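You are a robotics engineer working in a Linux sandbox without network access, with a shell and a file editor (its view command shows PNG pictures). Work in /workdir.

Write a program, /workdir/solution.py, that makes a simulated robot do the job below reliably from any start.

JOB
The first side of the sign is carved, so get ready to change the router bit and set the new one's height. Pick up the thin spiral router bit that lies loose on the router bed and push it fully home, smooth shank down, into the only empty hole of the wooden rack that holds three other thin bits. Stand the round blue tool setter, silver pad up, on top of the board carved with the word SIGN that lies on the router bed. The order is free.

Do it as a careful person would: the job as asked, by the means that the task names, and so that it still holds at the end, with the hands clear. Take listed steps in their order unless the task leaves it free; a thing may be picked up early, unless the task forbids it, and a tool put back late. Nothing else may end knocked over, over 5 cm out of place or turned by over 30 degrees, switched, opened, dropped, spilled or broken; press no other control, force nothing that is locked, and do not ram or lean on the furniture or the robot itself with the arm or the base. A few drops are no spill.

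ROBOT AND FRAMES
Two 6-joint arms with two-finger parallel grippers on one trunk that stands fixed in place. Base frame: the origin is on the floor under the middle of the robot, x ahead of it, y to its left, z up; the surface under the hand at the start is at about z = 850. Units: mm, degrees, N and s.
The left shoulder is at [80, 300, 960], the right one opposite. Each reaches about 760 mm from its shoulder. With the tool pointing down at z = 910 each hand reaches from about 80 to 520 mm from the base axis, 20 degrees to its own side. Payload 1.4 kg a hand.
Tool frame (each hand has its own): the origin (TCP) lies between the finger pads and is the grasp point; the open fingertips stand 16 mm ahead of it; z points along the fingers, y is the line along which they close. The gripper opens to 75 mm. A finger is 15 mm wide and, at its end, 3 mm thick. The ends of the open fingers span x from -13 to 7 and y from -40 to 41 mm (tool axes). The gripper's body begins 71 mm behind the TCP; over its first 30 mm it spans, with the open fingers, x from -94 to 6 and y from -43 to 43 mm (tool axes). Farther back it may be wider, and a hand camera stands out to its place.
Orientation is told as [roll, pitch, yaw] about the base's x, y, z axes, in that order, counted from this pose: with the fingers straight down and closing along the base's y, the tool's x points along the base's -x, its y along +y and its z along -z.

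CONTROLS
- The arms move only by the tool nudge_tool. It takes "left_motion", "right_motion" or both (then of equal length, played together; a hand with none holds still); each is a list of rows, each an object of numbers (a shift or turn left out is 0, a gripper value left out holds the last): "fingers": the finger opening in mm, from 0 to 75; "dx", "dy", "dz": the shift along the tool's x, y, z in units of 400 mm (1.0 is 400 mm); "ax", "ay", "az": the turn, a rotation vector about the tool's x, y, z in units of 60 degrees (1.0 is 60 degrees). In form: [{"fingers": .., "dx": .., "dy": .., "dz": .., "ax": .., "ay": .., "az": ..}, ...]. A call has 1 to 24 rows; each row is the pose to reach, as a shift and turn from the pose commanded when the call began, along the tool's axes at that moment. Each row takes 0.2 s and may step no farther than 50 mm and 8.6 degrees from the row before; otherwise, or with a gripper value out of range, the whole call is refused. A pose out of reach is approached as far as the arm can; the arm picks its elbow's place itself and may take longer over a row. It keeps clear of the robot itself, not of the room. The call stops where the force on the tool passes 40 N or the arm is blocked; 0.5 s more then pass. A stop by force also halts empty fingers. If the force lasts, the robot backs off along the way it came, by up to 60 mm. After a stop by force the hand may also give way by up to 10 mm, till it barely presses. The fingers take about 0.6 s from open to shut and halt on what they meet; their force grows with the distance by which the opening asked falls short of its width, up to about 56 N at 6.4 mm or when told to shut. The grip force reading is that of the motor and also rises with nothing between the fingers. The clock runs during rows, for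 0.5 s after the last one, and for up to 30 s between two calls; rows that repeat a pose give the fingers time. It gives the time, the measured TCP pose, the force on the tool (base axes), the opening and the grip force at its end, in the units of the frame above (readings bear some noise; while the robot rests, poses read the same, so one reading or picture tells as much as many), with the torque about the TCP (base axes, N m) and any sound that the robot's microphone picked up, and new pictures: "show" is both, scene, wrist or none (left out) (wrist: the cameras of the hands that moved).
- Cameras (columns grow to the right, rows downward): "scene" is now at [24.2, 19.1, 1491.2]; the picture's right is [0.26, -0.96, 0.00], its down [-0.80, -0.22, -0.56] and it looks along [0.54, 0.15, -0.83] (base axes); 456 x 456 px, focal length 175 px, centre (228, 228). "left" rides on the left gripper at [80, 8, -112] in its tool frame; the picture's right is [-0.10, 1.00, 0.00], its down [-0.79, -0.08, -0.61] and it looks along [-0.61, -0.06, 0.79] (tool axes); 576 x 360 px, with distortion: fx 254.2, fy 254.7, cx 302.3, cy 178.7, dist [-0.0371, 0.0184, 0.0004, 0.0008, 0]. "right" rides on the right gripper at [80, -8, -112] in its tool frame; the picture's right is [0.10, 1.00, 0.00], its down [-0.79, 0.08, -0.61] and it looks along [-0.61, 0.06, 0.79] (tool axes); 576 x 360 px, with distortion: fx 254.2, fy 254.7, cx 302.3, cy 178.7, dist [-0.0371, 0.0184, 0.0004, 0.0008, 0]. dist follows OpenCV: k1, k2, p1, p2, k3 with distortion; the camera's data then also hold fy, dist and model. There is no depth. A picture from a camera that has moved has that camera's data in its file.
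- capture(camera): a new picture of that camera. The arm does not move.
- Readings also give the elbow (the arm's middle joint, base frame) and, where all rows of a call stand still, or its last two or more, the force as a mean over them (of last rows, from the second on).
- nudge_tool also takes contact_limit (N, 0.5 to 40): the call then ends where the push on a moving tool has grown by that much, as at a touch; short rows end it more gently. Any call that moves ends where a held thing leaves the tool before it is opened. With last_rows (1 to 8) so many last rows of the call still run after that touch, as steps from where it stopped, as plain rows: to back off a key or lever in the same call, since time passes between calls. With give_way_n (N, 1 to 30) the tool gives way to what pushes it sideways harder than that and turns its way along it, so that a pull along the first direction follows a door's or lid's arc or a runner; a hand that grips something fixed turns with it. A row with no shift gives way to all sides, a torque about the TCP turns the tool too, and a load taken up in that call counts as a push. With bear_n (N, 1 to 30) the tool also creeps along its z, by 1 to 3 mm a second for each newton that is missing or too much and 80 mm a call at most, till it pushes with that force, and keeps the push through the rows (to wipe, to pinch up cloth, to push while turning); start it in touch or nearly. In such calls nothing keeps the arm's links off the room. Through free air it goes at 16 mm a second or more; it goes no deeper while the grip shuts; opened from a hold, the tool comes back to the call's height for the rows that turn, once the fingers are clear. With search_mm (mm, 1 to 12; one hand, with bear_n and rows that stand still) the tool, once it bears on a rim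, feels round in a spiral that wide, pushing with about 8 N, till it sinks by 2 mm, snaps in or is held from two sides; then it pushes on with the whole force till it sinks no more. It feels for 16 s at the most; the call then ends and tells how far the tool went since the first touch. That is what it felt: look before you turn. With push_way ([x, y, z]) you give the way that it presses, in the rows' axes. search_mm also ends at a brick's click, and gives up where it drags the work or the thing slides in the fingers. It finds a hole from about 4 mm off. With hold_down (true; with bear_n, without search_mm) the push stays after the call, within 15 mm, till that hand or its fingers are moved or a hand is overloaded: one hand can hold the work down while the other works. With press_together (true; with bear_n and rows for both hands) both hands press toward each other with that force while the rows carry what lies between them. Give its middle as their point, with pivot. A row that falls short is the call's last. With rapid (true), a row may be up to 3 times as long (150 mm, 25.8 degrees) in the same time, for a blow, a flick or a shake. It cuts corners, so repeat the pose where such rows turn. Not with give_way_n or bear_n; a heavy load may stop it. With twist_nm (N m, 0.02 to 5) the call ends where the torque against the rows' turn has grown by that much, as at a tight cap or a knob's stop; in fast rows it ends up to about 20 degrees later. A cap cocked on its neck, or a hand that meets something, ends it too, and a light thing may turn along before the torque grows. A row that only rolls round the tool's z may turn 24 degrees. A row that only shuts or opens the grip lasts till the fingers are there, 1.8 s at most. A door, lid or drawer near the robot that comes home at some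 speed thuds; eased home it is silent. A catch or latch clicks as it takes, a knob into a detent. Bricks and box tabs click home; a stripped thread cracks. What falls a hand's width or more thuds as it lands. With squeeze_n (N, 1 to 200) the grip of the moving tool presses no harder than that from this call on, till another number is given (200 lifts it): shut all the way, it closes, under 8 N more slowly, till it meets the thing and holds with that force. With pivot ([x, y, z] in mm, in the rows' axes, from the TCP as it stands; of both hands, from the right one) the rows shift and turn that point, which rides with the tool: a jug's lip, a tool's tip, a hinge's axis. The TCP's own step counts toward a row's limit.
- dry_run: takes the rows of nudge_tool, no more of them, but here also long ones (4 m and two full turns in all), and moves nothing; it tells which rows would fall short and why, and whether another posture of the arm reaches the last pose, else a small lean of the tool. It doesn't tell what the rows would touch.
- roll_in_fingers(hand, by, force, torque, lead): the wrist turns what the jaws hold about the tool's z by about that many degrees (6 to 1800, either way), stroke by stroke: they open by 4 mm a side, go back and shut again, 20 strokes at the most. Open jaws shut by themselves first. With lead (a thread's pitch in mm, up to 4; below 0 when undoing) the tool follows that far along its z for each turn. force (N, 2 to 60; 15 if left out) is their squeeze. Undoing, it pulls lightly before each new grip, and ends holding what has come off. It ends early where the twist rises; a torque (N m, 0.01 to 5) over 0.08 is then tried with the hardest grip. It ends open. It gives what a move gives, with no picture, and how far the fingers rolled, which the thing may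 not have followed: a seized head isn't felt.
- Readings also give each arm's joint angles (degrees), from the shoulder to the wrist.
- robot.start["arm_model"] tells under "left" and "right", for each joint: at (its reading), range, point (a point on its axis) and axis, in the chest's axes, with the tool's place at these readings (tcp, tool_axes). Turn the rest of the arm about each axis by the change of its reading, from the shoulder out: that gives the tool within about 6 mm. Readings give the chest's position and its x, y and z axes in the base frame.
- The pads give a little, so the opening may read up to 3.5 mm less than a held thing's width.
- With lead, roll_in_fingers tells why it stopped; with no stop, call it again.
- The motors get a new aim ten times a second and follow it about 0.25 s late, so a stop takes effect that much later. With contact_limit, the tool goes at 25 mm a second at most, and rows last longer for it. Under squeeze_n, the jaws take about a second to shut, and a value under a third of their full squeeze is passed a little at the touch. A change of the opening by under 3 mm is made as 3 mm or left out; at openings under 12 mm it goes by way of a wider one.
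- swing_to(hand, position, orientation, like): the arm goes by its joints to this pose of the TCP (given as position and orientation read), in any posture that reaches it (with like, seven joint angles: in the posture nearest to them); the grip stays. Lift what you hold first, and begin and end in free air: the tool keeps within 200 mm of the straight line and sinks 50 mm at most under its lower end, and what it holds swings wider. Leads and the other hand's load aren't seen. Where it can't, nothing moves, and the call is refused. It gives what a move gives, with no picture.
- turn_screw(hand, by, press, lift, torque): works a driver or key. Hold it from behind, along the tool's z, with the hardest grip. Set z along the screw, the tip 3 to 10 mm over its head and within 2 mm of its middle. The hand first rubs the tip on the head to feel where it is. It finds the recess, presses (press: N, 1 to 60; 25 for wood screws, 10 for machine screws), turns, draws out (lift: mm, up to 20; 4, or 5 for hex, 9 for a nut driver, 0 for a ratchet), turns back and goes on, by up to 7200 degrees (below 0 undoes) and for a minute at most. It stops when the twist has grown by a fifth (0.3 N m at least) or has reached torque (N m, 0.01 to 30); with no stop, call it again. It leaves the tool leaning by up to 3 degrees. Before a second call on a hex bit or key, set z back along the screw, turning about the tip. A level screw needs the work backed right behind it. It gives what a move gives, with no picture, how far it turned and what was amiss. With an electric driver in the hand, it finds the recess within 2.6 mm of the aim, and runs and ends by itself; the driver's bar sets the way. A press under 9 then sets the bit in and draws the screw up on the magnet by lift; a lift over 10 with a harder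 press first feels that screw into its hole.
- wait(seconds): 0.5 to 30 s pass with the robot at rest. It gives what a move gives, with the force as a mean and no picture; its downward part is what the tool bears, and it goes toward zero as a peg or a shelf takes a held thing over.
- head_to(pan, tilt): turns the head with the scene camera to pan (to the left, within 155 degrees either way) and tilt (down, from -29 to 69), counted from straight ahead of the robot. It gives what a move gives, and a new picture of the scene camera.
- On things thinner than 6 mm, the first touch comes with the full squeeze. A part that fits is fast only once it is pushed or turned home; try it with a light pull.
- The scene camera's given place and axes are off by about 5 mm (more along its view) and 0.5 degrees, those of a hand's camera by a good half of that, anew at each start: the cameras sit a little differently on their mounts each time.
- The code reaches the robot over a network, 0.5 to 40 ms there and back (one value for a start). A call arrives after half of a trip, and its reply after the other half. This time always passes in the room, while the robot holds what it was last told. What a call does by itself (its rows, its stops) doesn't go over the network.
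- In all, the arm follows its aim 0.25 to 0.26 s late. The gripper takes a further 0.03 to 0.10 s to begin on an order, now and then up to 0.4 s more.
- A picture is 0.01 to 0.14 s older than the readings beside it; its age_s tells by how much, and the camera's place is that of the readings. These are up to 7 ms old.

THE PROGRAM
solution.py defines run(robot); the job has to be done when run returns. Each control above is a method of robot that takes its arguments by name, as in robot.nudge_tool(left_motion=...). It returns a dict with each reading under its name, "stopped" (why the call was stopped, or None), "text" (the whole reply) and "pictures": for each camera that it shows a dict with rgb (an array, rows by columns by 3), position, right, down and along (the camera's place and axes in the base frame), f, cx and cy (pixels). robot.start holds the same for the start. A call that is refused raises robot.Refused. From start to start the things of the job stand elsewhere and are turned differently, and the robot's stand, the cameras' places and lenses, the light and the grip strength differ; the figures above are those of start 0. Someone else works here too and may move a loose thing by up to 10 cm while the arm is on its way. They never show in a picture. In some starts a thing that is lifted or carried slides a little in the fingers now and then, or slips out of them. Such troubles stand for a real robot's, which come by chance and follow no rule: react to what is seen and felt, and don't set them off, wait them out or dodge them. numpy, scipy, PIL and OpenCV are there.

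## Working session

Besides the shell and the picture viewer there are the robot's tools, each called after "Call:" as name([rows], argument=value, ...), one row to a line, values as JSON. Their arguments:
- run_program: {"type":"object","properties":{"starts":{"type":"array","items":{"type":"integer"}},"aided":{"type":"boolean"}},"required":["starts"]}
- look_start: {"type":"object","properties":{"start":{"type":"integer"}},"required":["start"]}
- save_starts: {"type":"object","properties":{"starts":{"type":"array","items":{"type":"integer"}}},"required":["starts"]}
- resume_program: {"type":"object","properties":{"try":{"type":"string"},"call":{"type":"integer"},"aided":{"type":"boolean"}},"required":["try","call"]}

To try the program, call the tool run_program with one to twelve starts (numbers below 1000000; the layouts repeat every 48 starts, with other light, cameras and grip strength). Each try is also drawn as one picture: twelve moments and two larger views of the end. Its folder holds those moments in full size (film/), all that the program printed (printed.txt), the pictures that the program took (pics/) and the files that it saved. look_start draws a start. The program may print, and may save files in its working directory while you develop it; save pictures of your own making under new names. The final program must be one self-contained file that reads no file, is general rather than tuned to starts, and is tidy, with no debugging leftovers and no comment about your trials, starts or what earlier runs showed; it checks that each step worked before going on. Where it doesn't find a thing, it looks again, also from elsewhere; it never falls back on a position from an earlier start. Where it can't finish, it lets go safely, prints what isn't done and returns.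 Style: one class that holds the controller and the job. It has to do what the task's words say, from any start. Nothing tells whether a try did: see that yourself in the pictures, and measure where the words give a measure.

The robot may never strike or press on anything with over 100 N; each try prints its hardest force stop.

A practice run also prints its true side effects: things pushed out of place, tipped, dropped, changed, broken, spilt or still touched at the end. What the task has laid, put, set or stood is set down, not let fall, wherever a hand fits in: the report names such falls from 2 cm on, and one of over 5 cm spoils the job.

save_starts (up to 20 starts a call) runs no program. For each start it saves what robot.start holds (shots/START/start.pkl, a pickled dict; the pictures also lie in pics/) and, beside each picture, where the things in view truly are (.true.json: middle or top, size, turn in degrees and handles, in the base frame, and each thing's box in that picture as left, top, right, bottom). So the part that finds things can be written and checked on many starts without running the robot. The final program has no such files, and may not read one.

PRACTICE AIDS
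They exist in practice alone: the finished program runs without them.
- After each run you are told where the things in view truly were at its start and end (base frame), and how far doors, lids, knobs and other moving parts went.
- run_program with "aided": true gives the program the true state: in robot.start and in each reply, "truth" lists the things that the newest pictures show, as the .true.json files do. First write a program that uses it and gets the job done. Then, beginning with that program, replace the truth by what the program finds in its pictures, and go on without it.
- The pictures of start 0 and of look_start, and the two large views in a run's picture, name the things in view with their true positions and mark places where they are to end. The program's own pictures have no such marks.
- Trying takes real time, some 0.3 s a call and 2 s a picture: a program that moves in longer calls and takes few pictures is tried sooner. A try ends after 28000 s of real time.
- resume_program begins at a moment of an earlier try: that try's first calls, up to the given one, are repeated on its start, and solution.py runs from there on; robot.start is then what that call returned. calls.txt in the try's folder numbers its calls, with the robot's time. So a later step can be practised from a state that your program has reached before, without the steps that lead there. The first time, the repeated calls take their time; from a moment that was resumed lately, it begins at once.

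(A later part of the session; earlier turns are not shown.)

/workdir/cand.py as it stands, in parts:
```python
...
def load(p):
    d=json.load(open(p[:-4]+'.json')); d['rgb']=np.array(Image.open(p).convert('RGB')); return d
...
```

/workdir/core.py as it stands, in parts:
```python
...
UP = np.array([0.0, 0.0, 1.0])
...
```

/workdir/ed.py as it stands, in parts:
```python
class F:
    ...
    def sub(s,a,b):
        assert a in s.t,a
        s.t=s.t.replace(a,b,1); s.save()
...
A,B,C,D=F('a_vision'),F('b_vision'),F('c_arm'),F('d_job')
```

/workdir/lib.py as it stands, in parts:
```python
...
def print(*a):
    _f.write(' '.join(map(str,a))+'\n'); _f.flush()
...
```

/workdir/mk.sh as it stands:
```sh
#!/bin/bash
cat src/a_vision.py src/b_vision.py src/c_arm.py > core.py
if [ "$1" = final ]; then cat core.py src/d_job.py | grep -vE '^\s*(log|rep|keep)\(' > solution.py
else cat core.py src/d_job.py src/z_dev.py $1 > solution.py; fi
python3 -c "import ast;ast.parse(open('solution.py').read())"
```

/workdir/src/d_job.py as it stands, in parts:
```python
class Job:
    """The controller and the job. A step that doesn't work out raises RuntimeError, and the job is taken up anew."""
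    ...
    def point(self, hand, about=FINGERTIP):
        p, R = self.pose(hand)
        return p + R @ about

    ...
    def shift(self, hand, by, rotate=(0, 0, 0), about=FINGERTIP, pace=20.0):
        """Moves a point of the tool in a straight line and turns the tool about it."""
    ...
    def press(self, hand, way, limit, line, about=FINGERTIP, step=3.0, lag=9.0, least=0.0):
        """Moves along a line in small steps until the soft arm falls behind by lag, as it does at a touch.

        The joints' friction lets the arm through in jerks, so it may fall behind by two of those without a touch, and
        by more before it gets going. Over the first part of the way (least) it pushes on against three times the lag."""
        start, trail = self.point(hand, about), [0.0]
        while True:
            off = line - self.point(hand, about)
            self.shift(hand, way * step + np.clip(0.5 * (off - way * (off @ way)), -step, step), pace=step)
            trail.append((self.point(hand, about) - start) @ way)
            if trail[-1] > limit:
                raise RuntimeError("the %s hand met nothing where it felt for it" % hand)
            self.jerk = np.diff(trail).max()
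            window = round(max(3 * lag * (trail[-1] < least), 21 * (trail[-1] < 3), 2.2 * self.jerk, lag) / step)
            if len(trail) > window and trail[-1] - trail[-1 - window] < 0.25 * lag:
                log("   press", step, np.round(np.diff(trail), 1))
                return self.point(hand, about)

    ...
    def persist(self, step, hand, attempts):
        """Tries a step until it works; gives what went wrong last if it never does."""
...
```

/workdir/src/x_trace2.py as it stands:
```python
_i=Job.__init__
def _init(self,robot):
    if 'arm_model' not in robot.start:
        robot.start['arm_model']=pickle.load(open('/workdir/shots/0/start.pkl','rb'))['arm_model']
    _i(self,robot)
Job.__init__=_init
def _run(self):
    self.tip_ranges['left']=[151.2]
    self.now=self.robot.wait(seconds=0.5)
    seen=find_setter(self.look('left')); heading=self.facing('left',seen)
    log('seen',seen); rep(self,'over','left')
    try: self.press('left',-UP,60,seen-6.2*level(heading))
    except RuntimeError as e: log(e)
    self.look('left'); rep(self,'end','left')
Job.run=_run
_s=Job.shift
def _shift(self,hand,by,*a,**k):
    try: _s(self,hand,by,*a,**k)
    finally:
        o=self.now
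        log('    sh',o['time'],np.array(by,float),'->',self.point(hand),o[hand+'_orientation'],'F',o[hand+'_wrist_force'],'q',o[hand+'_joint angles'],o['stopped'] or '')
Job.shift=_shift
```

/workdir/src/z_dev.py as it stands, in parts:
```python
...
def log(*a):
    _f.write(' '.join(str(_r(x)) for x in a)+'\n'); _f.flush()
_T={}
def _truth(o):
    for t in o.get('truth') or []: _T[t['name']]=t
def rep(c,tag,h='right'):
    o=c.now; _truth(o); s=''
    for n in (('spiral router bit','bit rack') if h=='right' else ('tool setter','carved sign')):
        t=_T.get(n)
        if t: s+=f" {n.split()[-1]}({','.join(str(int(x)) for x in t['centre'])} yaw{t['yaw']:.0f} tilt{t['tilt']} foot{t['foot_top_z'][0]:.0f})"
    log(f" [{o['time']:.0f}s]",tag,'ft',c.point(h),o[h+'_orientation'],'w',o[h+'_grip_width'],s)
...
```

Call:
resume_program(try="runs/058_start1037", call=33, aided=true)

```text
start 1037: the program ran to its end; ended at 54 s after 18 calls; force stops 0; side effects: none; picture: runs/060_start1037/film.png
truly, at the start (base frame, mm): spiral router bit middle [469.0, -130.0, 852.0], turned 90.0 degrees; front bit rack hole top [480.0, -228.0, 854.0], turned 180.0 degrees; tool setter middle [500.0, 305.0, 858.0], turned -145.0 degrees; carved sign middle [476.0, 502.0, 856.0], turned 55.0 degrees; ball-nose router bit middle [480.0, -284.0, 873.0], turned 180.0 degrees; fine router bit middle [480.0, -312.0, 873.0], turned 180.0 degrees; bit rack middle [480.0, -270.0, 860.0], turned 180.0 degrees; engraving router bit middle [480.0, -256.0, 873.0], turned 180.0 degrees; tool setter pad middle [500.0, 305.0, 868.0], slid to -0.0 (shut 0.0, open 3.0); down jog key middle [616.0, -458.0, 903.0], slid to -0.0 (shut 0.0, open 3.0); hold-down clamp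 middle [661.0, 221.0, 860.0], turned 91.0 degrees; collet spanner middle [673.0, -298.0, 852.0], turned 0.0 degrees; locating pin middle [610.0, -75.0, 876.0], turned -90.0 degrees; up jog key middle [672.0, -458.0, 903.0], slid to -0.0 (shut 0.0, open 3.0); program dial middle [635.0, -515.0, 909.0], turned to 180.0 degrees (shut 0.0, open 180.0); locating pin middle [640.0, -75.0, 876.0], turned -90.0 degrees
truly, at the end (base frame, mm): front bit rack hole top [480.0, -228.0, 854.0], turned 180.0 degrees; tool setter middle [586.0, 306.0, 858.0], turned -144.0 degrees; carved sign middle [476.0, 502.0, 856.0], turned 55.0 degrees; tool setter pad middle [586.0, 306.0, 868.0], slid to -0.0 (shut 0.0, open 3.0); wing nut middle [659.0, 221.0, 876.0], turned -90.0 degrees; hold-down clamp middle [661.0, 221.0, 860.0], turned 91.0 degrees; spoilboard middle [921.0, 337.0, 856.0], turned -90.0 degrees; fine router bit middle [480.0, -312.0, 873.0], turned 180.0 degrees; bit rack middle [480.0, -270.0, 860.0], turned 180.0 degrees; pin block middle [655.0, -75.0, 860.0], turned -90.0 degrees; down jog key middle [616.0, -458.0, 903.0], slid to -0.0 (shut 0.0, open 3.0); forward jog key middle [620.0, -403.0, 903.0], slid to -0.0 (shut 0.0, open 3.0)
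truly, parts that move: tool setter pad slides from 0 (shut) to 3 (open) mm: -0 at the start, -0 to -0 on the way, -0 at the end; down jog key slides from 0 (shut) to 3 (open) mm: -0 at the start, -0 to -0 on the way, -0 at the end; up jog key slides from 0 (shut) to 3 (open) mm: -0 at the start, -0 to -0 on the way, -0 at the end; program dial turns from 0 (shut) to 180 (open) degrees: 180 at the start, 180 to 180 on the way, 180 at the end; forward jog key slides from 0 (shut) to 3 (open) mm: -0 at the start, -0 to -0 on the way, -0 at the end
```

```bash
cd /workdir && cut -c1-200 runs/060_start1037/log.txt | head -70
```

```text
range 0.93 151.514
  <v001 left>
seen [592.2, 304.4, 852.6]
 [40s] over ft [581.9, 304.2, 888.8] [0.0, -15.8, 0.5] w 75.0  setter(586,306,858 yaw-144 tilt0 foot850) sign(476,502,856 yaw55 tilt0 foot850)
    sh 41.1 [2.05, 0.08, -3.0] -> [582.8, 303.9, 887.2] [0.0, -15.8, 0.5] F [-4.4, 0.0, 1.2] q [-0.4, 66.4, 0.0, 18.4, 79.3, 90.0, 0.1] 
    sh 42.1 [1.6, 0.23, -3.0] -> [584.8, 303.5, 881.9] [0.0, -15.7, 0.5] F [1.1, -0.2, 0.1] q [-0.4, 68.3, 0.0, 15.9, 80.1, 90.0, 0.1] 
    sh 43.1 [0.56, 0.43, -3.0] -> [584.1, 304.2, 876.7] [0.0, -15.2, 0.5] F [1.8, -0.3, 1.5] q [-0.5, 67.6, 0.0, 18.6, 78.6, 90.0, 0.0] 
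    sh 44.0 [0.94, 0.09, -3.0] -> [585.5, 303.7, 876.3] [0.0, -15.5, 0.4] F [0.2, 0.3, 0.8] q [-0.4, 67.6, 0.0, 18.7, 78.2, 90.0, 0.0] 
    sh 44.9 [0.24, 0.33, -3.0] -> [586.7, 303.7, 872.8] [0.0, -15.5, 0.4] F [-4.7, 0.3, 0.8] q [-0.4, 67.9, 0.0, 18.8, 77.7, 90.0, 0.0] 
    sh 45.9 [-0.36, 0.33, -3.0] -> [586.3, 303.5, 863.9] [0.0, -14.9, 0.4] F [-2.9, -0.4, -1.3] q [-0.4, 68.1, 0.0, 20.5, 76.5, 90.0, 0.0] 
    sh 46.8 [-0.17, 0.43, -3.0] -> [585.7, 304.1, 856.4] [0.0, -14.3, 0.5] F [4.7, 0.8, 0.4] q [-0.4, 68.0, 0.0, 22.4, 75.2, 90.0, 0.0] 
    sh 47.7 [0.12, 0.14, -3.0] -> [585.6, 304.2, 854.1] [0.0, -14.5, 0.5] F [11.5, 0.0, 0.5] q [-0.5, 66.7, 0.0, 25.5, 73.3, 90.0, 0.1] 
    sh 48.8 [0.19, 0.09, -3.0] -> [585.2, 304.0, 853.9] [0.0, -14.6, 0.5] F [13.4, 0.7, 1.1] q [-0.4, 65.7, 0.0, 27.6, 72.1, 90.0, 0.1] 
    sh 49.7 [0.38, 0.19, -3.0] -> [585.0, 305.0, 853.5] [0.0, -14.6, 0.6] F [2.7, 0.5, 0.6] q [-0.5, 65.4, 0.0, 28.4, 71.6, 90.0, 0.0] 
    sh 50.6 [0.48, -0.31, -3.0] -> [587.2, 303.9, 853.2] [0.0, -15.1, 0.5] F [-8.3, 0.1, -1.0] q [-0.4, 65.4, 0.0, 28.4, 71.1, 90.0, 0.1] 
    sh 51.5 [-0.6, 0.24, -3.0] -> [587.9, 304.7, 853.3] [0.0, -15.5, 0.5] F [8.4, -0.1, 3.1] q [-0.5, 64.2, 0.0, 30.7, 69.5, 90.0, 0.0] 
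    sh 52.5 [-0.96, -0.16, -3.0] -> [587.8, 304.6, 853.0] [0.0, -15.7, 0.5] F [7.7, 0.2, 3.9] q [-0.5, 63.6, 0.0, 32.0, 68.7, 90.1, 0.0] 
    sh 53.4 [-0.94, -0.12, -3.0] -> [587.4, 304.4, 852.6] [0.1, -15.9, 0.5] F [-1.7, -0.9, 2.6] q [-0.5, 62.8, 0.0, 33.8, 67.6, 90.1, 0.0] 
    sh 54.3 [-0.72, -0.03, -3.0] -> [587.5, 304.4, 852.7] [0.1, -16.2, 0.5] F [6.9, 0.2, 6.7] q [-0.5, 62.0, 0.0, 35.2, 66.6, 90.1, 0.1] 
   press 3.0 [1.6, 5.3, 5.2, 0.4, 3.5, 8.9, 7.5, 2.3, 0.2, 0.4, 0.3, -0.1, 0.3, 0.4, -0.1]
range 0.477 153.56
  <v002 left>
 [54s] end ft [587.5, 304.4, 852.7] [0.1, -16.2, 0.5] w 74.9  setter(586,306,858 yaw-144 tilt0 foot850) sign(476,502,856 yaw55 tilt0 foot850)
```

```bash
cd /workdir && python3 - <<'EOF'
s=open('src/x_trace2.py').read()
a=s.index("def _run"); b=s.index("Job.run=_run")
s=s[:a]+'''def _run(self):
    log('at', self.point('left'), self.now['left_joint angles'], self.now['left_wrist_force'])
    line=self.point('left')
    for i in range(14):
        off=line-self.point('left')
        self.shift('left',np.r_[np.clip(0.5*off[:2],-3,3),-3],pace=3)
    self.shift('left',100*UP)
'''+s[b:]
open('src/x_trace3.py','w').write(s)
EOF
./mk.sh src/x_trace3.py
```

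```text
(no output)
```

Call:
resume_program(try="runs/058_start1037", call=50, aided=true)

```text
start 1037: the program ran to its end; ended at 69 s after 15 calls; force stops 0; side effects: none; picture: runs/061_start1037/film.png
truly, at the start (base frame, mm): spiral router bit middle [469.0, -130.0, 852.0], turned 90.0 degrees; front bit rack hole top [480.0, -228.0, 854.0], turned 180.0 degrees; tool setter middle [500.0, 305.0, 858.0], turned -145.0 degrees; carved sign middle [476.0, 502.0, 856.0], turned 55.0 degrees; ball-nose router bit middle [480.0, -284.0, 873.0], turned 180.0 degrees; fine router bit middle [480.0, -312.0, 873.0], turned 180.0 degrees; bit rack middle [480.0, -270.0, 860.0], turned 180.0 degrees; engraving router bit middle [480.0, -256.0, 873.0], turned 180.0 degrees; tool setter pad middle [500.0, 305.0, 868.0], slid to -0.0 (shut 0.0, open 3.0); down jog key middle [616.0, -458.0, 903.0], slid to -0.0 (shut 0.0, open 3.0); hold-down clamp middle [661.0, 221.0, 860.0], turned 91.0 degrees; collet spanner middle [673.0, -298.0, 852.0], turned 0.0 degrees; locating pin middle [610.0, -75.0, 876.0], turned -90.0 degrees; up jog key middle [672.0, -458.0, 903.0], slid to -0.0 (shut 0.0, open 3.0); program dial middle [635.0, -515.0, 909.0], turned to 180.0 degrees (shut 0.0, open 180.0); locating pin middle [640.0, -75.0, 876.0], turned -90.0 degrees
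truly, at the end (base frame, mm): front bit rack hole top [480.0, -228.0, 854.0], turned 180.0 degrees; tool setter middle [586.0, 306.0, 858.0], turned -144.0 degrees; carved sign middle [476.0, 502.0, 856.0], turned 55.0 degrees; tool setter pad middle [586.0, 306.0, 868.0], slid to -0.0 (shut 0.0, open 3.0); wing nut middle [659.0, 221.0, 876.0], turned -90.0 degrees; hold-down clamp middle [661.0, 221.0, 860.0], turned 91.0 degrees; spoilboard middle [921.0, 337.0, 856.0], turned -90.0 degrees; fine router bit middle [480.0, -312.0, 873.0], turned 180.0 degrees; bit rack middle [480.0, -270.0, 860.0], turned 180.0 degrees; pin block middle [655.0, -75.0, 860.0], turned -90.0 degrees; down jog key middle [616.0, -458.0, 903.0], slid to -0.0 (shut 0.0, open 3.0); forward jog key middle [620.0, -403.0, 903.0], slid to -0.0 (shut 0.0, open 3.0)
truly, parts that move: tool setter pad slides from 0 (shut) to 3 (open) mm: -0 at the start, -0 to -0 on the way, -0 at the end; down jog key slides from 0 (shut) to 3 (open) mm: -0 at the start, -0 to -0 on the way, -0 at the end; up jog key slides from 0 (shut) to 3 (open) mm: -0 at the start, -0 to -0 on the way, -0 at the end; program dial turns from 0 (shut) to 180 (open) degrees: 180 at the start, 180 to 180 on the way, 180 at the end; forward jog key slides from 0 (shut) to 3 (open) mm: -0 at the start, -0 to -0 on the way, -0 at the end
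```

```bash
cd /workdir && cut -c1-200 runs/061_start1037/log.txt | head -70; python3 - <<'EOF'
import glob,re,ast
import numpy as np
# all logged presses: compare the old and the new rule on their trails
n=0;early=[];J=[]
for f in glob.glob('runs/*/log.txt'):
    for l in open(f):
        m=re.match(r'\s+press ([\d.]+) (\[.*\])',l)
        if not m: continue
        step=float(m[1]); d=np.array(ast.literal_eval(m[2]),float)
        if step not in(3.0,1.5,2.0): continue
        lag={3.0:9.0,1.5:8.0,2.0:16.0}[step]; least=9.0*(step==1.5)
        t=np.r_[0,np.cumsum(d)]; n+=1; J.append(d.max())
        def stop(new):
            for k in range(1,len(t)):
                jerk=d[:k].max()
                w=round(max(3*lag*(t[k]<least),21*(t[k]<3),2.2*jerk,lag)/step)
                if k+1>w and t[k]-t[k-w]<max(0.25*lag,0.4*jerk*new): return k
            return len(t)-1
        a,b=stop(0),stop(1)
        if a!=b: early.append((f[5:18],step,a,b,round(t[a]-t[b],1),d.tolist()))
print(n,len(early),np.percentile(J,[50,90,99,100]))
for e in sorted(early,key=lambda e:-e[4])[:12]: print(e)
EOF
```

```text
at [588.1, 304.4, 852.3] [-0.4, 59.7, 0.0, 39.9, 63.2, 90.2, 0.1] [8.7, -0.3, 8.4]
    sh 55.8 [0.0, 0.0, -3.0] -> [588.0, 304.6, 852.2] [0.2, -17.6, 0.5] F [6.8, -0.5, 7.9] q [-0.4, 58.8, 0.0, 41.6, 62.0, 90.2, 0.1] 
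    sh 56.7 [0.04, -0.1, -3.0] -> [587.9, 304.1, 851.8] [0.4, -17.7, 0.4] F [5.8, -0.8, 8.7] q [-0.3, 58.6, 0.0, 42.2, 61.6, 90.5, 0.1] 
    sh 57.6 [0.08, 0.12, -3.0] -> [587.6, 304.1, 851.3] [0.6, -17.7, 0.4] F [7.4, 0.1, 10.1] q [-0.2, 58.6, 0.0, 42.3, 61.5, 90.7, 0.1] 
    sh 58.5 [0.23, 0.14, -3.0] -> [587.8, 304.6, 851.0] [0.6, -17.9, 0.4] F [5.3, 0.1, 9.9] q [-0.3, 58.2, 0.0, 43.0, 60.9, 90.7, 0.1] 
    sh 59.5 [0.15, -0.11, -3.0] -> [587.8, 303.9, 850.9] [0.7, -18.0, 0.3] F [-1.2, 0.8, 9.6] q [-0.2, 57.9, 0.0, 43.6, 60.5, 90.7, 0.1] 
    sh 60.4 [0.13, 0.23, -3.0] -> [587.8, 305.2, 850.8] [0.7, -18.1, 0.4] F [5.9, -0.4, 12.2] q [-0.3, 57.8, 0.0, 43.8, 60.3, 90.8, 0.1] 
    sh 61.3 [0.12, -0.42, -3.0] -> [587.8, 303.5, 850.7] [0.8, -18.3, 0.3] F [7.0, -0.3, 11.8] q [-0.1, 57.3, 0.0, 44.8, 59.6, 90.9, 0.2] 
    sh 62.3 [0.14, 0.41, -3.0] -> [587.7, 305.1, 850.2] [0.9, -18.4, 0.4] F [-1.2, -0.5, 11.3] q [-0.2, 57.1, 0.0, 45.3, 59.1, 91.0, 0.1] 
    sh 63.2 [0.17, -0.4, -3.0] -> [587.8, 304.7, 850.0] [1.1, -18.5, 0.3] F [-0.5, -0.6, 12.7] q [-0.1, 57.0, 0.0, 45.7, 58.8, 91.1, 0.2] 
    sh 64.1 [0.16, -0.18, -3.0] -> [587.8, 305.2, 849.7] [1.3, -18.6, 0.3] F [1.9, -0.9, 14.8] q [-0.1, 56.7, 0.0, 46.2, 58.4, 91.3, 0.2] 
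    sh 65.0 [0.14, -0.41, -3.0] -> [587.8, 305.1, 849.4] [1.4, -18.7, 0.3] F [4.7, -0.2, 15.8] q [-0.1, 56.6, 0.0, 46.6, 58.1, 91.5, 0.2] 
    sh 66.0 [0.13, -0.37, -3.0] -> [587.9, 305.2, 849.2] [1.5, -18.8, 0.2] F [2.2, -1.0, 16.0] q [-0.1, 56.5, 0.0, 46.8, 57.9, 91.6, 0.2] 
    sh 66.9 [0.11, -0.43, -3.0] -> [587.8, 304.9, 848.9] [1.5, -19.0, 0.2] F [-2.0, -0.1, 15.4] q [0.0, 56.1, 0.0, 47.6, 57.3, 91.6, 0.2] 
    sh 67.8 [0.14, -0.28, -3.0] -> [588.0, 304.8, 848.9] [1.5, -19.0, 0.2] F [-2.4, 0.2, 16.9] q [0.0, 56.1, 0.0, 47.6, 57.3, 91.6, 0.2] 
    sh 69.5 [0.0, 0.0, 100.0] -> [586.1, 301.2, 878.3] [0.5, -15.8, 0.1] F [-6.2, -0.1, 0.5] q [0.0, 67.2, 0.0, 18.9, 78.0, 90.5, 0.2] 
825 41 [ 4.     6.6   11.876 15.1  ]
('049_start30/l', 3.0, 30, 18, np.float64(2.9), [13.2, 0.9, 4.9, 2.7, 2.2, 3.6, 2.3, 5.3, 0.3, 1.1, 1.0, 0.3, -0.4, 0.1, 0.0, 0.0, 0.2, 1.1, 0.5, 1.0, 0.1, 0.1, 0.2, -0.1, 0.5, 0.1, 0.2, -0.2, 0.4, 0.1])
('043_start34/l', 3.0, 19, 15, np.float64(1.2), [12.0, 2.5, 3.7, 2.5, 4.4, 2.3, 0.1, 0.7, 0.2, 0.9, -0.1, 0.3, 0.4, 0.2, 0.3, 0.3, 0.1, 0.4, 0.4])
('039_start10/l', 3.0, 17, 12, np.float64(1.1), [8.7, 0.7, 3.4, 4.6, 3.0, 1.8, 0.3, 0.1, 0.0, 0.4, 1.2, 0.3, 0.6, -0.1, 0.3, 0.2, 0.1])
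('049_start48/l', 3.0, 20, 15, np.float64(1.0), [11.7, 4.6, 4.2, 0.8, 0.7, 6.0, 1.4, 0.1, 0.3, 0.3, 0.4, 0.5, 0.1, 0.4, 0.0, 0.3, 0.0, 0.5, 0.2, -0.0])
('035_start5/lo', 3.0, 23, 22, np.float64(0.6), [3.3, 2.4, 2.1, 6.0, 5.4, 4.2, 4.8, 3.0, 2.6, 3.6, 2.6, 2.7, 3.7, 2.7, 2.7, 3.5, 2.4, 2.6, 3.1, -0.8, -0.1, 0.1, 0.6])
('030_start17/l', 3.0, 12, 10, np.float64(0.6), [8.5, 7.9, 4.9, 2.2, 1.2, 1.3, 0.5, -0.2, 0.3, 0.2, 0.5, 0.1])
('040_start33/l', 3.0, 15, 14, np.float64(0.6), [2.5, 8.4, 2.9, 2.9, 2.8, 1.7, 3.9, 2.2, 2.6, 0.3, 0.2, -0.2, 0.2, 0.2, 0.6])
('038_start23/l', 3.0, 16, 15, np.float64(0.5), [6.8, 11.1, 5.0, 2.2, 4.0, 2.1, 3.5, 0.8, 1.1, 0.1, 0.3, 0.1, 0.1, 0.4, -0.3, 0.5])
('045_start30/l', 3.0, 17, 16, np.float64(0.5), [6.6, 2.1, 1.5, 3.9, 4.5, 1.5, 4.3, 3.2, 0.8, 4.4, 2.9, 1.5, 0.3, 0.3, 0.4, 0.1, 0.5])
('048_start12/l', 3.0, 14, 12, np.float64(0.4), [-0.2, 8.9, 5.0, 2.4, 9.9, -0.3, 2.1, 0.6, 0.1, -0.2, 0.5, 0.1, 0.2, 0.2])
('030_start17/l', 1.5, 39, 38, np.float64(0.4), [0.2, 0.1, -0.1, 0.3, -0.0, 1.5, 1.6, 1.9, 5.6, 0.1, -0.1, -0.0, 0.1, 1.5, 2.6, 1.4, 2.0, 1.8, 0.2, 0.6, 1.7, 2.9, 0.5, 0.1, 2.7, 3.1, 0.1, 1.3, 2.2, 0.9, 1.6, 0.1, 0.3, 0.1, -0.0, -0.2, 0.0, 0.1, 0.4])
('030_start13/l', 3.0, 13, 11, np.float64(0.4), [11.1, 3.8, 5.4, 0.1, 2.1, 0.2, -0.1, 0.2, 0.2, 0.2, 0.4, -0.1, 0.5])
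```

```bash
cd /workdir && cat ed.py | head -20; python3 - <<'EOF'
from ed import *
D.sub("trail[-1] - trail[-1 - window] < 0.25 * lag:", "trail[-1] - trail[-1 - window] < max(0.25 * lag, 0.4 * self.jerk):")
EOF
grep -n "0.4 \* self.jerk" src/d_job.py; awk '{print $1,$2,$4}' runs/058_start1026/calls.txt | sed -n 30,140p | tr '\n' ';'
cat > src/x_none.py <<'EOF'
_i=Job.__init__
def _init(self,robot):
    if 'arm_model' not in robot.start:
        robot.start['arm_model']=pickle.load(open('/workdir/shots/0/start.pkl','rb'))['arm_model']
    _i(self,robot)
Job.__init__=_init
def _run(self):
    self.now=self.robot.wait(seconds=0.5); self.now=self.robot.capture(camera='left'); rep(self,'now','left')
Job.run=_run
EOF
./mk.sh src/x_none.py
```

```text
class F:
    def __init__(s,n): s.n='/workdir/src/'+n+'.py'; s.t=open(s.n).read()
    def sub(s,a,b):
        assert a in s.t,a
        s.t=s.t.replace(a,b,1); s.save()
    def between(s,a,b,new):
        i=s.t.index(a); j=s.t.index(b,i); s.t=s.t[:i]+new+s.t[j:]; s.save()
    def save(s): open(s.n,'w').write(s.t)
A,B,C,D=F('a_vision'),F('b_vision'),F('c_arm'),F('d_job')
120:            if len(trail) > window and trail[-1] - trail[-1 - window] < max(0.25 * lag, 0.4 * self.jerk):
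30 35.6 nudge_tool;31 36.5 nudge_tool;32 37.4 nudge_tool;33 38.4 nudge_tool;34 39.3 nudge_tool;35 39.3 capture;36 41.1 nudge_tool;37 42.2 nudge_tool;38 43.1 nudge_tool;39 44.2 nudge_tool;40 46.1 nudge_tool;41 50.9 nudge_tool;42 51.6 nudge_tool;43 52.9 head_to;44 56.1 nudge_tool;45 56.9 nudge_tool;46 56.9 capture;47 59.9 nudge_tool;48 62.2 nudge_tool;49 62.9 nudge_tool;50 62.9 capture;51 64.4 nudge_tool;52 65.1 nudge_tool;53 65.2 capture;54 66.2 nudge_tool;55 67.1 nudge_tool;56 68.0 nudge_tool;57 69.0 nudge_tool;58 69.9 nudge_tool;59 70.8 nudge_tool;60 71.7 nudge_tool;61 72.7 nudge_tool;62 73.6 nudge_tool;63 74.5 nudge_tool;64 75.5 nudge_tool;65 76.4 nudge_tool;66 77.3 nudge_tool;67 78.3 nudge_tool;68 79.2 nudge_tool;69 80.1 nudge_tool;70 80.2 capture;71 82.1 nudge_tool;72 83.3 nudge_tool;73 85.4 nudge_tool;74 86.5 nudge_tool;75 88.5 nudge_tool;76 92.0 nudge_tool;77 92.8 nudge_tool;78 94.3 head_to;79 97.6 nudge_tool;80 98.3 nudge_tool;81 98.3 capture;82 101.3 nudge_tool;83 103.0 nudge_tool;84 103.7 nudge_tool;85 103.7 capture;86 105.3 nudge_tool;87 106.2 nudge_tool;88 106.2 capture;89 107.1 nudge_tool;90 107.8 nudge_tool;91 107.8 capture;92 109.9 nudge_tool;93 110.8 nudge_tool;94 111.5 nudge_tool;95 112.5 nudge_tool;96 113.4 nudge_tool;97 114.3 nudge_tool;98 115.3 nudge_tool;99 116.2 nudge_tool;100 117.1 nudge_tool;101 118.1 nudge_tool;102 119.0 nudge_tool;103 119.9 nudge_tool;104 120.9 nudge_tool;105 121.8 nudge_tool;106 122.7 nudge_tool;107 123.7 nudge_tool;108 124.6 nudge_tool;109 125.5 nudge_tool;110 126.5 nudge_tool;111 127.4 nudge_tool;112 128.3 nudge_tool;113 129.1 nudge_tool;114 130.2 nudge_tool;115 131.3 nudge_tool;116 132.4 nudge_tool;117 133.6 nudge_tool;118 134.7 nudge_tool;119 135.8 nudge_tool;120 137.0 nudge_tool;121 138.1 nudge_tool;122 139.2 nudge_tool;123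 140.4 nudge_tool;124 141.5 nudge_tool;125 142.7 nudge_tool;126 143.9 nudge_tool;127 145.0 nudge_tool;128 146.1 nudge_tool;129 147.3 nudge_tool;130 148.8 nudge_tool;131 150.9 nudge_tool;132 152.1 nudge_tool;133 153.6 nudge_tool;134 158.2 nudge_tool;135 158.9 nudge_tool;136 160.3 head_to;137 163.5 nudge_tool;138 164.2 nudge_tool;139 164.2 capture;140 167.3 nudge_tool;
```

Call:
resume_program(try="runs/058_start1026", call=91, aided=true)

```text
start 1026: the program crashed; ended at 109 s after 2 calls; force stops 0; side effects: none; picture: runs/062_start1026/film.png
truly, at the start (base frame, mm): spiral router bit middle [519.0, -230.0, 852.0], turned 90.0 degrees; front bit rack hole top [530.0, -328.0, 854.0], turned 180.0 degrees; tool setter middle [508.0, 56.0, 858.0], turned 76.0 degrees; carved sign middle [473.0, 313.0, 856.0], turned 58.0 degrees; bit rack middle [530.0, -370.0, 860.0], turned 180.0 degrees; tool setter pad middle [508.0, 56.0, 868.0], slid to -0.0 (shut 0.0, open 3.0); pin block middle [705.0, -175.0, 860.0], turned -90.0 degrees; forward jog key middle [670.0, -503.0, 903.0], slid to -0.0 (shut 0.0, open 3.0); collet spanner middle [723.0, -398.0, 852.0], turned 0.0 degrees; left jog key middle [695.0, -476.0, 903.0], slid to -0.0 (shut 0.0, open 3.0); wing nut middle [709.0, 121.0, 876.0], turned -90.0 degrees; hold-down clamp middle [711.0, 121.0, 860.0], turned 91.0 degrees; clamp bolt middle [709.0, 121.0, 863.0], turned -90.0 degrees; down jog key middle [666.0, -558.0, 903.0], slid to -0.0 (shut 0.0, open 3.0); right jog key middle [695.0, -530.0, 903.0], slid to -0.0 (shut 0.0, open 3.0); back jog key middle [720.0, -503.0, 903.0], slid to -0.0 (shut 0.0, open 3.0)
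truly, at the end (base frame, mm): front bit rack hole top [530.0, -328.0, 854.0], turned 180.0 degrees; tool setter middle [533.0, 205.0, 866.0], turned 84.0 degrees; carved sign middle [473.0, 313.0, 856.0], turned 58.0 degrees; tool setter pad middle [536.0, 204.0, 875.0], slid to -0.0 (shut 0.0, open 3.0); wing nut middle [709.0, 121.0, 876.0], turned -90.0 degrees; hold-down clamp middle [711.0, 121.0, 860.0], turned 91.0 degrees; clamp bolt middle [709.0, 121.0, 863.0], turned -90.0 degrees; fine router bit middle [530.0, -412.0, 873.0], turned 180.0 degrees; ball-nose router bit middle [530.0, -384.0, 873.0], turned 180.0 degrees; engraving router bit middle [530.0, -356.0, 873.0], turned 180.0 degrees; bit rack middle [530.0, -370.0, 860.0], turned 180.0 degrees; locating pin middle [660.0, -175.0, 876.0], turned -90.0 degrees; locating pin middle [690.0, -175.0, 876.0], turned -90.0 degrees; pin block middle [705.0, -175.0, 860.0], turned -90.0 degrees; locating pin middle [720.0, -175.0, 876.0], turned -90.0 degrees; locating pin middle [750.0, -175.0, 876.0], turned -90.0 degrees
truly, parts that move: tool setter pad slides from 0 (shut) to 3 (open) mm: -0 at the start, -0 to -0 on the way, -0 at the end; forward jog key slides from 0 (shut) to 3 (open) mm: -0 at the start, -0 to -0 on the way, -0 at the end; left jog key slides from 0 (shut) to 3 (open) mm: -0 at the start, -0 to -0 on the way, -0 at the end; down jog key slides from 0 (shut) to 3 (open) mm: -0 at the start, -0 to -0 on the way, -0 at the end; right jog key slides from 0 (shut) to 3 (open) mm: -0 at the start, -0 to -0 on the way, -0 at the end; back jog key slides from 0 (shut) to 3 (open) mm: -0 at the start, -0 to -0 on the way, -0 at the end; home key slides from 0 (shut) to 3 (open) mm: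 -0 at the start, -0 to -0 on the way, -0 at the end; up jog key slides from 0 (shut) to 3 (open) mm: -0 at the start, -0 to -0 on the way, -0 at the end
Traceback (most recent call last):
  File "solution.py", line 1470, in run
    Job(robot).run()
    ~~~~~~~~~~~~~~^^
  File "solution.py", line 1504, in _run
    self.now=self.robot.wait(seconds=0.5); self.now=self.robot.capture(camera='left'); rep(self,'now','left')
                                                                                       ~~~^^^^^^^^^^^^^^^^^^^
  File "solution.py", line 1491, in rep
    log(f" [{o['time']:.0f}s]",tag,'ft',c.point(h),o[h+'_orientation'],'w',o[h+'_grip_width'],s)
             ~^^^^^^^^
KeyError: 'time'
```

```bash
cd /workdir && cat > src/x_pad.py <<'EOF'
_i=Job.__init__
def _init(self,robot):
    if 'arm_model' not in robot.start:
        robot.start['arm_model']=pickle.load(open('/workdir/shots/0/start.pkl','rb'))['arm_model']
    _i(self,robot); self.tr=False
Job.__init__=_init
Job.run=lambda self: log(self.persist(self.stand_setter,'left',3))
_po=Job.push_off_sign
def _push(self,foot,first):
    self.tr=True
    try: return _po(self,foot,first)
    finally: self.tr=False
Job.push_off_sign=_push
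_s=Job.shift
def _shift(self,hand,by,*a,**k):
    _s(self,hand,by,*a,**k)
    if self.tr and abs(by[2]+3)>0.01:
        o=self.robot.capture(camera='left'); _truth(o); t=_T.get('tool setter'); p=_T.get('tool setter pad')
        log('    sh',np.array(by,float),'->',self.point(hand),self.now[hand+'_orientation'],'setter',t['centre'],t['tilt'],'pad',{k:v for k,v in p.items() if k in('centre','at','slid','moved','joint','position')} if p else None)
        if not hasattr(self,'said') and p: self.said=1; log(p)
Job.shift=_shift
EOF
./mk.sh src/x_pad.py; grep -n "def push_off_sign" -A22 src/d_job.py
```

```text
301:    def push_off_sign(self, foot, first):
302-        """Pushes a setter that leans on the sign's edge, or leaves no room for a finger, away; gives about where to.
303-
304-        The shut fingertips feel for the sign's top behind it. Far in they may land in the carving, so they rise more."""
305-        gap, way = self.off_sign(foot)
306-        if not self.on_bed(foot + 50 * way, 30):
307-            way = level(self.edge[1] + 90) * np.sign(way @ level(self.edge[1] + 90))
308-        start, stroke, heading = foot - 38 * way, 70 - max(gap, 10), self.facing("left", foot)
309-        leans = [self.least_lean("left", start + far * way + 40 * UP, heading, self.setter_lean) for far in (0, stroke + 10)]
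310-        self.grip("left", 0)
311-        self.travel("left", start + 38 * UP, tool_axes(heading, max(leans)), foot[2] + 38)
312-        touch = self.press("left", -UP, 60, start)
313-        rep(self, "behind", "left")
314-        self.shift("left", 8 * UP)
315-        self.shove("left", touch + stroke * way + (7.0 if first and gap < 22 else 2.0) * UP, way)
316-        log("gap", gap, way)
317-        rep(self, "shoved", "left")
318-        self.shift("left", 40 * UP - 8 * way, pace=10)
319-        self.grip("left", 75)
320-        return np.r_[(foot + (stroke - 15) * way)[:2], BED]
321-
322-    def take_setter(self, foot):
323-        """Comes down round the setter until the fingers touch, centres them by sight and grips it by its rim."""
```

Call:
resume_program(try="runs/058_start1026", call=91, aided=true)

```text
start 1026: the program ran to its end; ended at 274 s after 184 calls; force stops 0; side effects: none; picture: runs/063_start1026/film.png
truly, at the start (base frame, mm): spiral router bit middle [519.0, -230.0, 852.0], turned 90.0 degrees; front bit rack hole top [530.0, -328.0, 854.0], turned 180.0 degrees; tool setter middle [508.0, 56.0, 858.0], turned 76.0 degrees; carved sign middle [473.0, 313.0, 856.0], turned 58.0 degrees; bit rack middle [530.0, -370.0, 860.0], turned 180.0 degrees; tool setter pad middle [508.0, 56.0, 868.0], slid to -0.0 (shut 0.0, open 3.0); pin block middle [705.0, -175.0, 860.0], turned -90.0 degrees; forward jog key middle [670.0, -503.0, 903.0], slid to -0.0 (shut 0.0, open 3.0); collet spanner middle [723.0, -398.0, 852.0], turned 0.0 degrees; left jog key middle [695.0, -476.0, 903.0], slid to -0.0 (shut 0.0, open 3.0); wing nut middle [709.0, 121.0, 876.0], turned -90.0 degrees; hold-down clamp middle [711.0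, 121.0, 860.0], turned 91.0 degrees; clamp bolt middle [709.0, 121.0, 863.0], turned -90.0 degrees; down jog key middle [666.0, -558.0, 903.0], slid to -0.0 (shut 0.0, open 3.0); right jog key middle [695.0, -530.0, 903.0], slid to -0.0 (shut 0.0, open 3.0); back jog key middle [720.0, -503.0, 903.0], slid to -0.0 (shut 0.0, open 3.0)
truly, at the end (base frame, mm): front bit rack hole top [530.0, -328.0, 854.0], turned 180.0 degrees; tool setter middle [483.0, 307.0, 870.0], turned 90.0 degrees; carved sign middle [473.0, 313.0, 856.0], turned 58.0 degrees; tool setter pad middle [483.0, 307.0, 880.0], slid to -0.0 (shut 0.0, open 3.0); fine router bit middle [530.0, -412.0, 873.0], turned 180.0 degrees; wing nut middle [709.0, 121.0, 876.0], turned -90.0 degrees; ball-nose router bit middle [530.0, -384.0, 873.0], turned 180.0 degrees; hold-down clamp middle [711.0, 121.0, 860.0], turned 91.0 degrees; engraving router bit middle [530.0, -356.0, 873.0], turned 180.0 degrees; bit rack middle [530.0, -370.0, 860.0], turned 180.0 degrees
truly, parts that move: tool setter pad slides from 0 (shut) to 3 (open) mm: -0 at the start, -0 to 2.3 on the way, -0 at the end; forward jog key slides from 0 (shut) to 3 (open) mm: -0 at the start, -0 to -0 on the way, -0 at the end; left jog key slides from 0 (shut) to 3 (open) mm: -0 at the start, -0 to -0 on the way, -0 at the end; down jog key slides from 0 (shut) to 3 (open) mm: -0 at the start, -0 to -0 on the way, -0 at the end; right jog key slides from 0 (shut) to 3 (open) mm: -0 at the start, -0 to -0 on the way, -0 at the end; back jog key slides from 0 (shut) to 3 (open) mm: -0 at the start, -0 to -0 on the way, -0 at the end
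```

```bash
cd /workdir && cut -c1-260 runs/063_start1026/log.txt | sed -n 1,110p
```

```text
  <v001 scene>
signs [[474.0, 319.3, 862.0], [470.3, 68.3, 862.0]] spots [[532.0, 208.0, 850.0], [700.0, 112.0, 850.0]]
range 0.523 151.439
  <v002 left>
frames [0.934, 0.437, 0.362, 0.349]
sign seen [479.4, 311.6, 857.5] 0.094 0.934 [0.77, 2.59] from [474.0, 319.3, 862.0]
range 0.96 152.123
  <v003 left>
range 0.978 152.065
  <v004 left>
setter seen [538.2, 199.3, 846.4] from [532.0, 208.0, 850.0]
lean 14
range 0.915 152.096
  <v005 left>
over setter [534.3, 202.5, 855.1] from [538.2, 199.3, 846.4]
    sh [0.0, 0.0, 18.82] -> [531.8, 201.1, 898.2] [-0.1, -13.8, -12.2] setter [534.0, 200.0, 865.0] 17 pad {'centre': [537.0, 199.0, 874.0]}
{'name': 'tool setter pad', 'centre': [537.0, 199.0, 874.0], 'moves': 'slides', 'axis': [-0.25, 0.16, -0.95], 'now': -0.0, 'shut_open': [0.0, 3.0]}
    sh [0.25, 3.71, 5.55] -> [501.3, 222.9, 892.2] [0.0, -15.9, -12.2] setter [534.0, 200.0, 865.0] 17 pad {'centre': [537.0, 199.0, 874.0]}
   press 3.0 [1.0, 2.2, 2.2, 1.4, 1.5, 3.7, 3.1, 1.6, 4.2, 1.4, 2.0, 2.1, 1.7, 2.5, 0.4, 0.1, 0.1]
 [154s] behind ft [502.4, 223.1, 861.0] [0.1, -17.3, -12.3] w 0.0  setter(534,200,865 yaw86 tilt17 foot847) sign(473,313,856 yaw58 tilt0 foot850)
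    sh [0.0, 0.0, 8.0] -> [502.3, 223.5, 861.3] [0.1, -17.3, -12.2] setter [534.0, 200.0, 865.0] 17 pad {'centre': [537.0, 199.0, 874.0]}
    sh [3.35, -2.18, 2.0] -> [503.5, 221.9, 861.5] [0.1, -17.0, -12.4] setter [535.0, 200.0, 865.0] 17 pad {'centre': [538.0, 198.0, 874.0]}
   shove [-50.6, 32.9, -6.7]
    sh [3.38, -2.14, 2.0] -> [507.6, 221.1, 862.0] [0.1, -16.9, -12.3] setter [538.0, 197.0, 865.0] 15 pad {'centre': [540.0, 196.0, 874.0]}
   shove [-49.3, 31.3, -6.5]
    sh [3.32, -2.23, 2.0] -> [510.8, 219.4, 862.3] [0.1, -16.8, -12.3] setter [540.0, 196.0, 864.0] 15 pad {'centre': [542.0, 194.0, 874.0]}
   shove [-45.3, 30.5, -6.0]
    sh [3.3, -2.26, 2.0] -> [513.8, 216.8, 863.7] [0.0, -16.7, -12.3] setter [542.0, 194.0, 864.0] 14 pad {'centre': [544.0, 192.0, 873.0]}
   shove [-42.1, 28.8, -5.7]
    sh [3.32, -2.22, 2.0] -> [518.9, 212.9, 867.2] [0.0, -17.3, -12.3] setter [544.0, 192.0, 858.0] 0 pad {'centre': [544.0, 192.0, 868.0]}
   shove [-39.1, 26.2, -4.3]
    sh [3.34, -2.2, 0.4] -> [522.7, 211.1, 867.9] [-0.1, -17.3, -12.3] setter [544.0, 192.0, 858.0] 0 pad {'centre': [544.0, 192.0, 868.0]}
   shove [-34.0, 22.3, -0.8]
    sh [3.31, -2.25, 0.05] -> [525.5, 209.6, 867.1] [-0.1, -17.2, -12.3] setter [544.0, 192.0, 858.0] 0 pad {'centre': [544.0, 192.0, 868.0]}
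   shove [-30.2, 20.5, -0.1]
    sh [3.29, -2.28, 0.45] -> [528.6, 207.5, 868.0] [-0.1, -17.2, -12.3] setter [544.0, 192.0, 858.0] 0 pad {'centre': [544.0, 192.0, 867.0]}
   shove [-27.39, 19.02, -0.9]
    sh [3.28, -2.29, -0.0] -> [529.9, 206.5, 868.5] [0.0, -16.9, -12.3] setter [544.0, 192.0, 858.0] 0 pad {'centre': [544.0, 192.0, 867.0]}
   shove [-24.29, 16.92, 0.0]
    sh [3.29, -2.27, -0.25] -> [532.4, 205.3, 869.3] [0.1, -16.6, -12.3] setter [544.0, 192.0, 858.0] 0 pad {'centre': [544.0, 192.0, 867.0]}
   shove [-22.98, 15.87, 0.5]
    sh [3.25, -2.34, -0.65] -> [535.8, 203.5, 869.3] [0.2, -16.6, -12.3] setter [545.0, 191.0, 858.0] 0 pad {'centre': [545.0, 191.0, 867.0]}
   shove [-20.46, 14.72, 1.31]
    sh [3.19, -2.42, -0.65] -> [538.9, 201.3, 868.8] [0.3, -16.8, -12.3] setter [547.0, 189.0, 858.0] 0 pad {'centre': [547.0, 189.0, 866.0]}
   shove [-17.05, 12.94, 1.31]
    sh [3.17, -2.44, -0.4] -> [542.9, 198.6, 869.3] [0.4, -16.8, -12.3] setter [550.0, 187.0, 858.0] 0 pad {'centre': [550.0, 187.0, 866.0]}
   shove [-13.99, 10.76, 0.81]
    sh [3.12, -2.5, -0.65] -> [546.9, 196.2, 869.3] [0.3, -17.1, -12.4] setter [550.0, 187.0, 858.0] 0 pad {'centre': [550.0, 187.0, 866.0]}
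   shove [-9.98, 7.98, 1.31]
    sh [2.91, -2.74, -0.65] -> [550.4, 193.4, 868.9] [0.3, -17.2, -12.3] setter [550.0, 187.0, 858.0] 0 pad {'centre': [550.0, 187.0, 866.0]}
   shove [-6.0, 5.64, 1.3]
    sh [2.63, -3.01, -0.45] -> [552.6, 190.3, 868.4] [0.3, -17.3, -12.3] setter [550.0, 186.0, 858.0] 0 pad {'centre': [550.0, 186.0, 865.0]}
   shove [-2.47, 2.83, 0.9]
gap 9.218 [0.84, -0.54, 0.0]
 [173s] shoved ft [552.6, 190.3, 868.4] [0.3, -17.3, -12.3] w 0.0  setter(550,186,858 yaw83 tilt0 foot850) sign(473,313,856 yaw58 tilt0 foot850)
    sh [-6.7, 4.3, 40.0] -> [544.8, 192.5, 892.7] [0.3, -15.8, -12.3] setter [550.0, 186.0, 858.0] 0 pad {'centre': [550.0, 186.0, 868.0]}
TROUBLE a place is out of the left hand's reach
 [177s] trouble ft [546.4, 191.9, 896.8] [0.2, -16.3, -12.2] w 75.0  setter(550,186,858 yaw83 tilt0 foot850) sign(473,313,856 yaw58 tilt0 foot850)
  <v006 scene>
signs [[474.8, 312.6, 862.0], [457.7, 45.3, 862.0]] spots [[540.0, 184.0, 850.0], [716.0, 112.0, 850.0]]
range 0.803 153.161
  <v007 left>
frames [0.918, 0.415, 0.352, 0.324]
sign seen [477.4, 312.5, 861.5] 0.096 0.918 [1.1, 2.69] from [474.8, 312.6, 862.0]
range 0.737 150.679
  <v008 left>
setter seen [556.3, 178.8, 839.8] from [540.0, 184.0, 850.0]
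lean 18
range 0.903 152.12
  <v009 left>
over setter [553.7, 184.9, 847.2] from [556.3, 178.8, 839.8]
    sh [0.53, 0.67, 9.63] -> [522.3, 205.5, 885.0] [-0.2, -17.9, -13.5] setter [549.0, 188.0, 858.0] 0 pad {'centre': [549.0, 188.0, 868.0]}
   press 3.0 [2.9, 1.4, 3.1, 2.0, 3.2, 1.4, 2.3, 2.1, 3.4, 1.0, 0.2, 0.5]
 [213s] behind ft [522.8, 205.5, 861.4] [-0.1, -19.1, -13.5] w 0.0  setter(549,188,858 yaw81 tilt0 foot850) sign(473,313,856 yaw58 tilt0 foot850)
    sh [0.0, 0.0, 8.0] -> [522.5, 204.3, 861.8] [-0.1, -19.1, -13.6] setter [549.0, 188.0, 858.0] 0 pad {'centre': [549.0, 188.0, 868.0]}
    sh [3.44, -2.03, 0.8] -> [523.5, 204.1, 864.9] [-0.1, -19.1, -13.6] setter [549.0, 188.0, 858.0] 0 pad {'centre': [549.0, 188.0, 868.0]}
   shove [-28.08, 16.57, -1.6]
    sh [3.42, -2.07, -0.75] -> [526.6, 202.9, 864.4] [-0.1, -18.9, -13.7] setter [549.0, 188.0, 858.0] 0 pad {'centre': [549.0, 188.0, 868.0]}
   shove [-27.08, 16.37, 1.5]
    sh [3.38, -2.14, -0.5] -> [528.7, 202.1, 863.5] [-0.2, -18.6, -13.6] setter [550.0, 187.0, 858.0] 0 pad {'centre': [550.0, 187.0, 868.0]}
   shove [-24.03, 15.18, 1.0]
    sh [3.34, -2.19, -0.05] -> [531.3, 200.7, 863.8] [-0.2, -18.4, -13.6] setter [552.0, 185.0, 858.0] 0 pad {'centre': [552.0, 185.0, 868.0]}
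   shove [-21.93, 14.38, 0.1]
    sh [3.32, -2.24, -0.15] -> [535.6, 199.0, 863.7] [-0.1, -18.6, -13.6] setter [555.0, 182.0, 858.0] 0 pad {'centre': [555.0, 182.0, 868.0]}
   shove [-19.28, 12.99, 0.3]
    sh [3.2, -2.41, -0.15] -> [538.5, 196.6, 863.8] [-0.1, -18.6, -13.6] setter [557.0, 179.0, 858.0] 0 pad {'centre': [557.0, 179.0, 868.0]}
   shove [-15.02, 11.31, 0.3]
    sh [3.22, -2.37, -0.2] -> [542.8, 194.8, 864.0] [-0.1, -18.6, -13.6] setter [559.0, 176.0, 858.0] 0 pad {'centre': [559.0, 176.0, 868.0]}
   shove [-12.12, 8.91, 0.4]
    sh [2.96, -2.69, -0.3] -> [546.1, 192.3, 864.3] [0.0, -18.7, -13.6] setter [561.0, 174.0, 858.0] 0 pad {'centre': [561.0, 174.0, 868.0]}
   shove [-7.82, 7.11, 0.6]
    sh [2.78, -2.87, -0.45] -> [549.2, 190.1, 864.8] [0.1, -18.8, -13.6] setter [562.0, 171.0, 858.0] 0 pad {'centre': [562.0, 171.0, 868.0]}
   shove [-4.48, 4.63, 0.9]
    sh [2.1, -3.4, -0.7] -> [552.4, 186.9, 864.7] [0.3, -19.0, -13.6] setter [564.0, 168.0, 858.0] 0 pad {'centre': [564.0, 168.0, 868.0]}
   shove [-1.45, 2.35, 1.4]
gap 37.026 [0.84, -0.54, 0.0]
 [225s] shoved ft [552.4, 186.9, 864.7] [0.3, -19.0, -13.6] w 0.0  setter(564,168,858 yaw74 tilt0 foot850) sign(473,313,856 yaw58 tilt0 foot850)
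    sh [-6.7, 4.3, 40.0] -> [543.2, 189.2, 889.0] [0.1, -17.5, -13.6] setter [564.0, 168.0, 858.0] 0 pad {'centre': [564.0, 168.0, 868.0]}
range 0.908 152.032
  <v010 left>
over setter [566.6, 163.2, 848.0] from [568.9, 175.2, 850.0]
range 0.917 152.063
  <v011 left>
over setter [566.7, 163.9, 847.3] from [566.6, 163.2, 848.0]
   press 3.0 [1.1, 4.2, 9.8, 0.3, 0.0, 6.0, 2.8, 2.2, 6.2, 0.6, 1.3, 0.4, 0.2, 0.2, 0.1, 0.2]
range 0.537 144.188
  <v012 left>
at setter [567.9, 166.1, 847.5] touch [562.5, 164.9, 850.7]
 [247s] touch ft [562.5, 164.9, 850.7] [-0.5, -18.8, -15.7] w 74.9  setter(564,168,858 yaw74 tilt0 foot850) sign(473,313,856 yaw58 tilt0 foot850)
 [249s] gripped ft [562.1, 160.2, 850.0] [-1.6, -19.3, -15.5] w 53.0  setter(561,158,858 yaw73 tilt0 foot850) sign(473,313,856 yaw58 tilt0 foot850)
```

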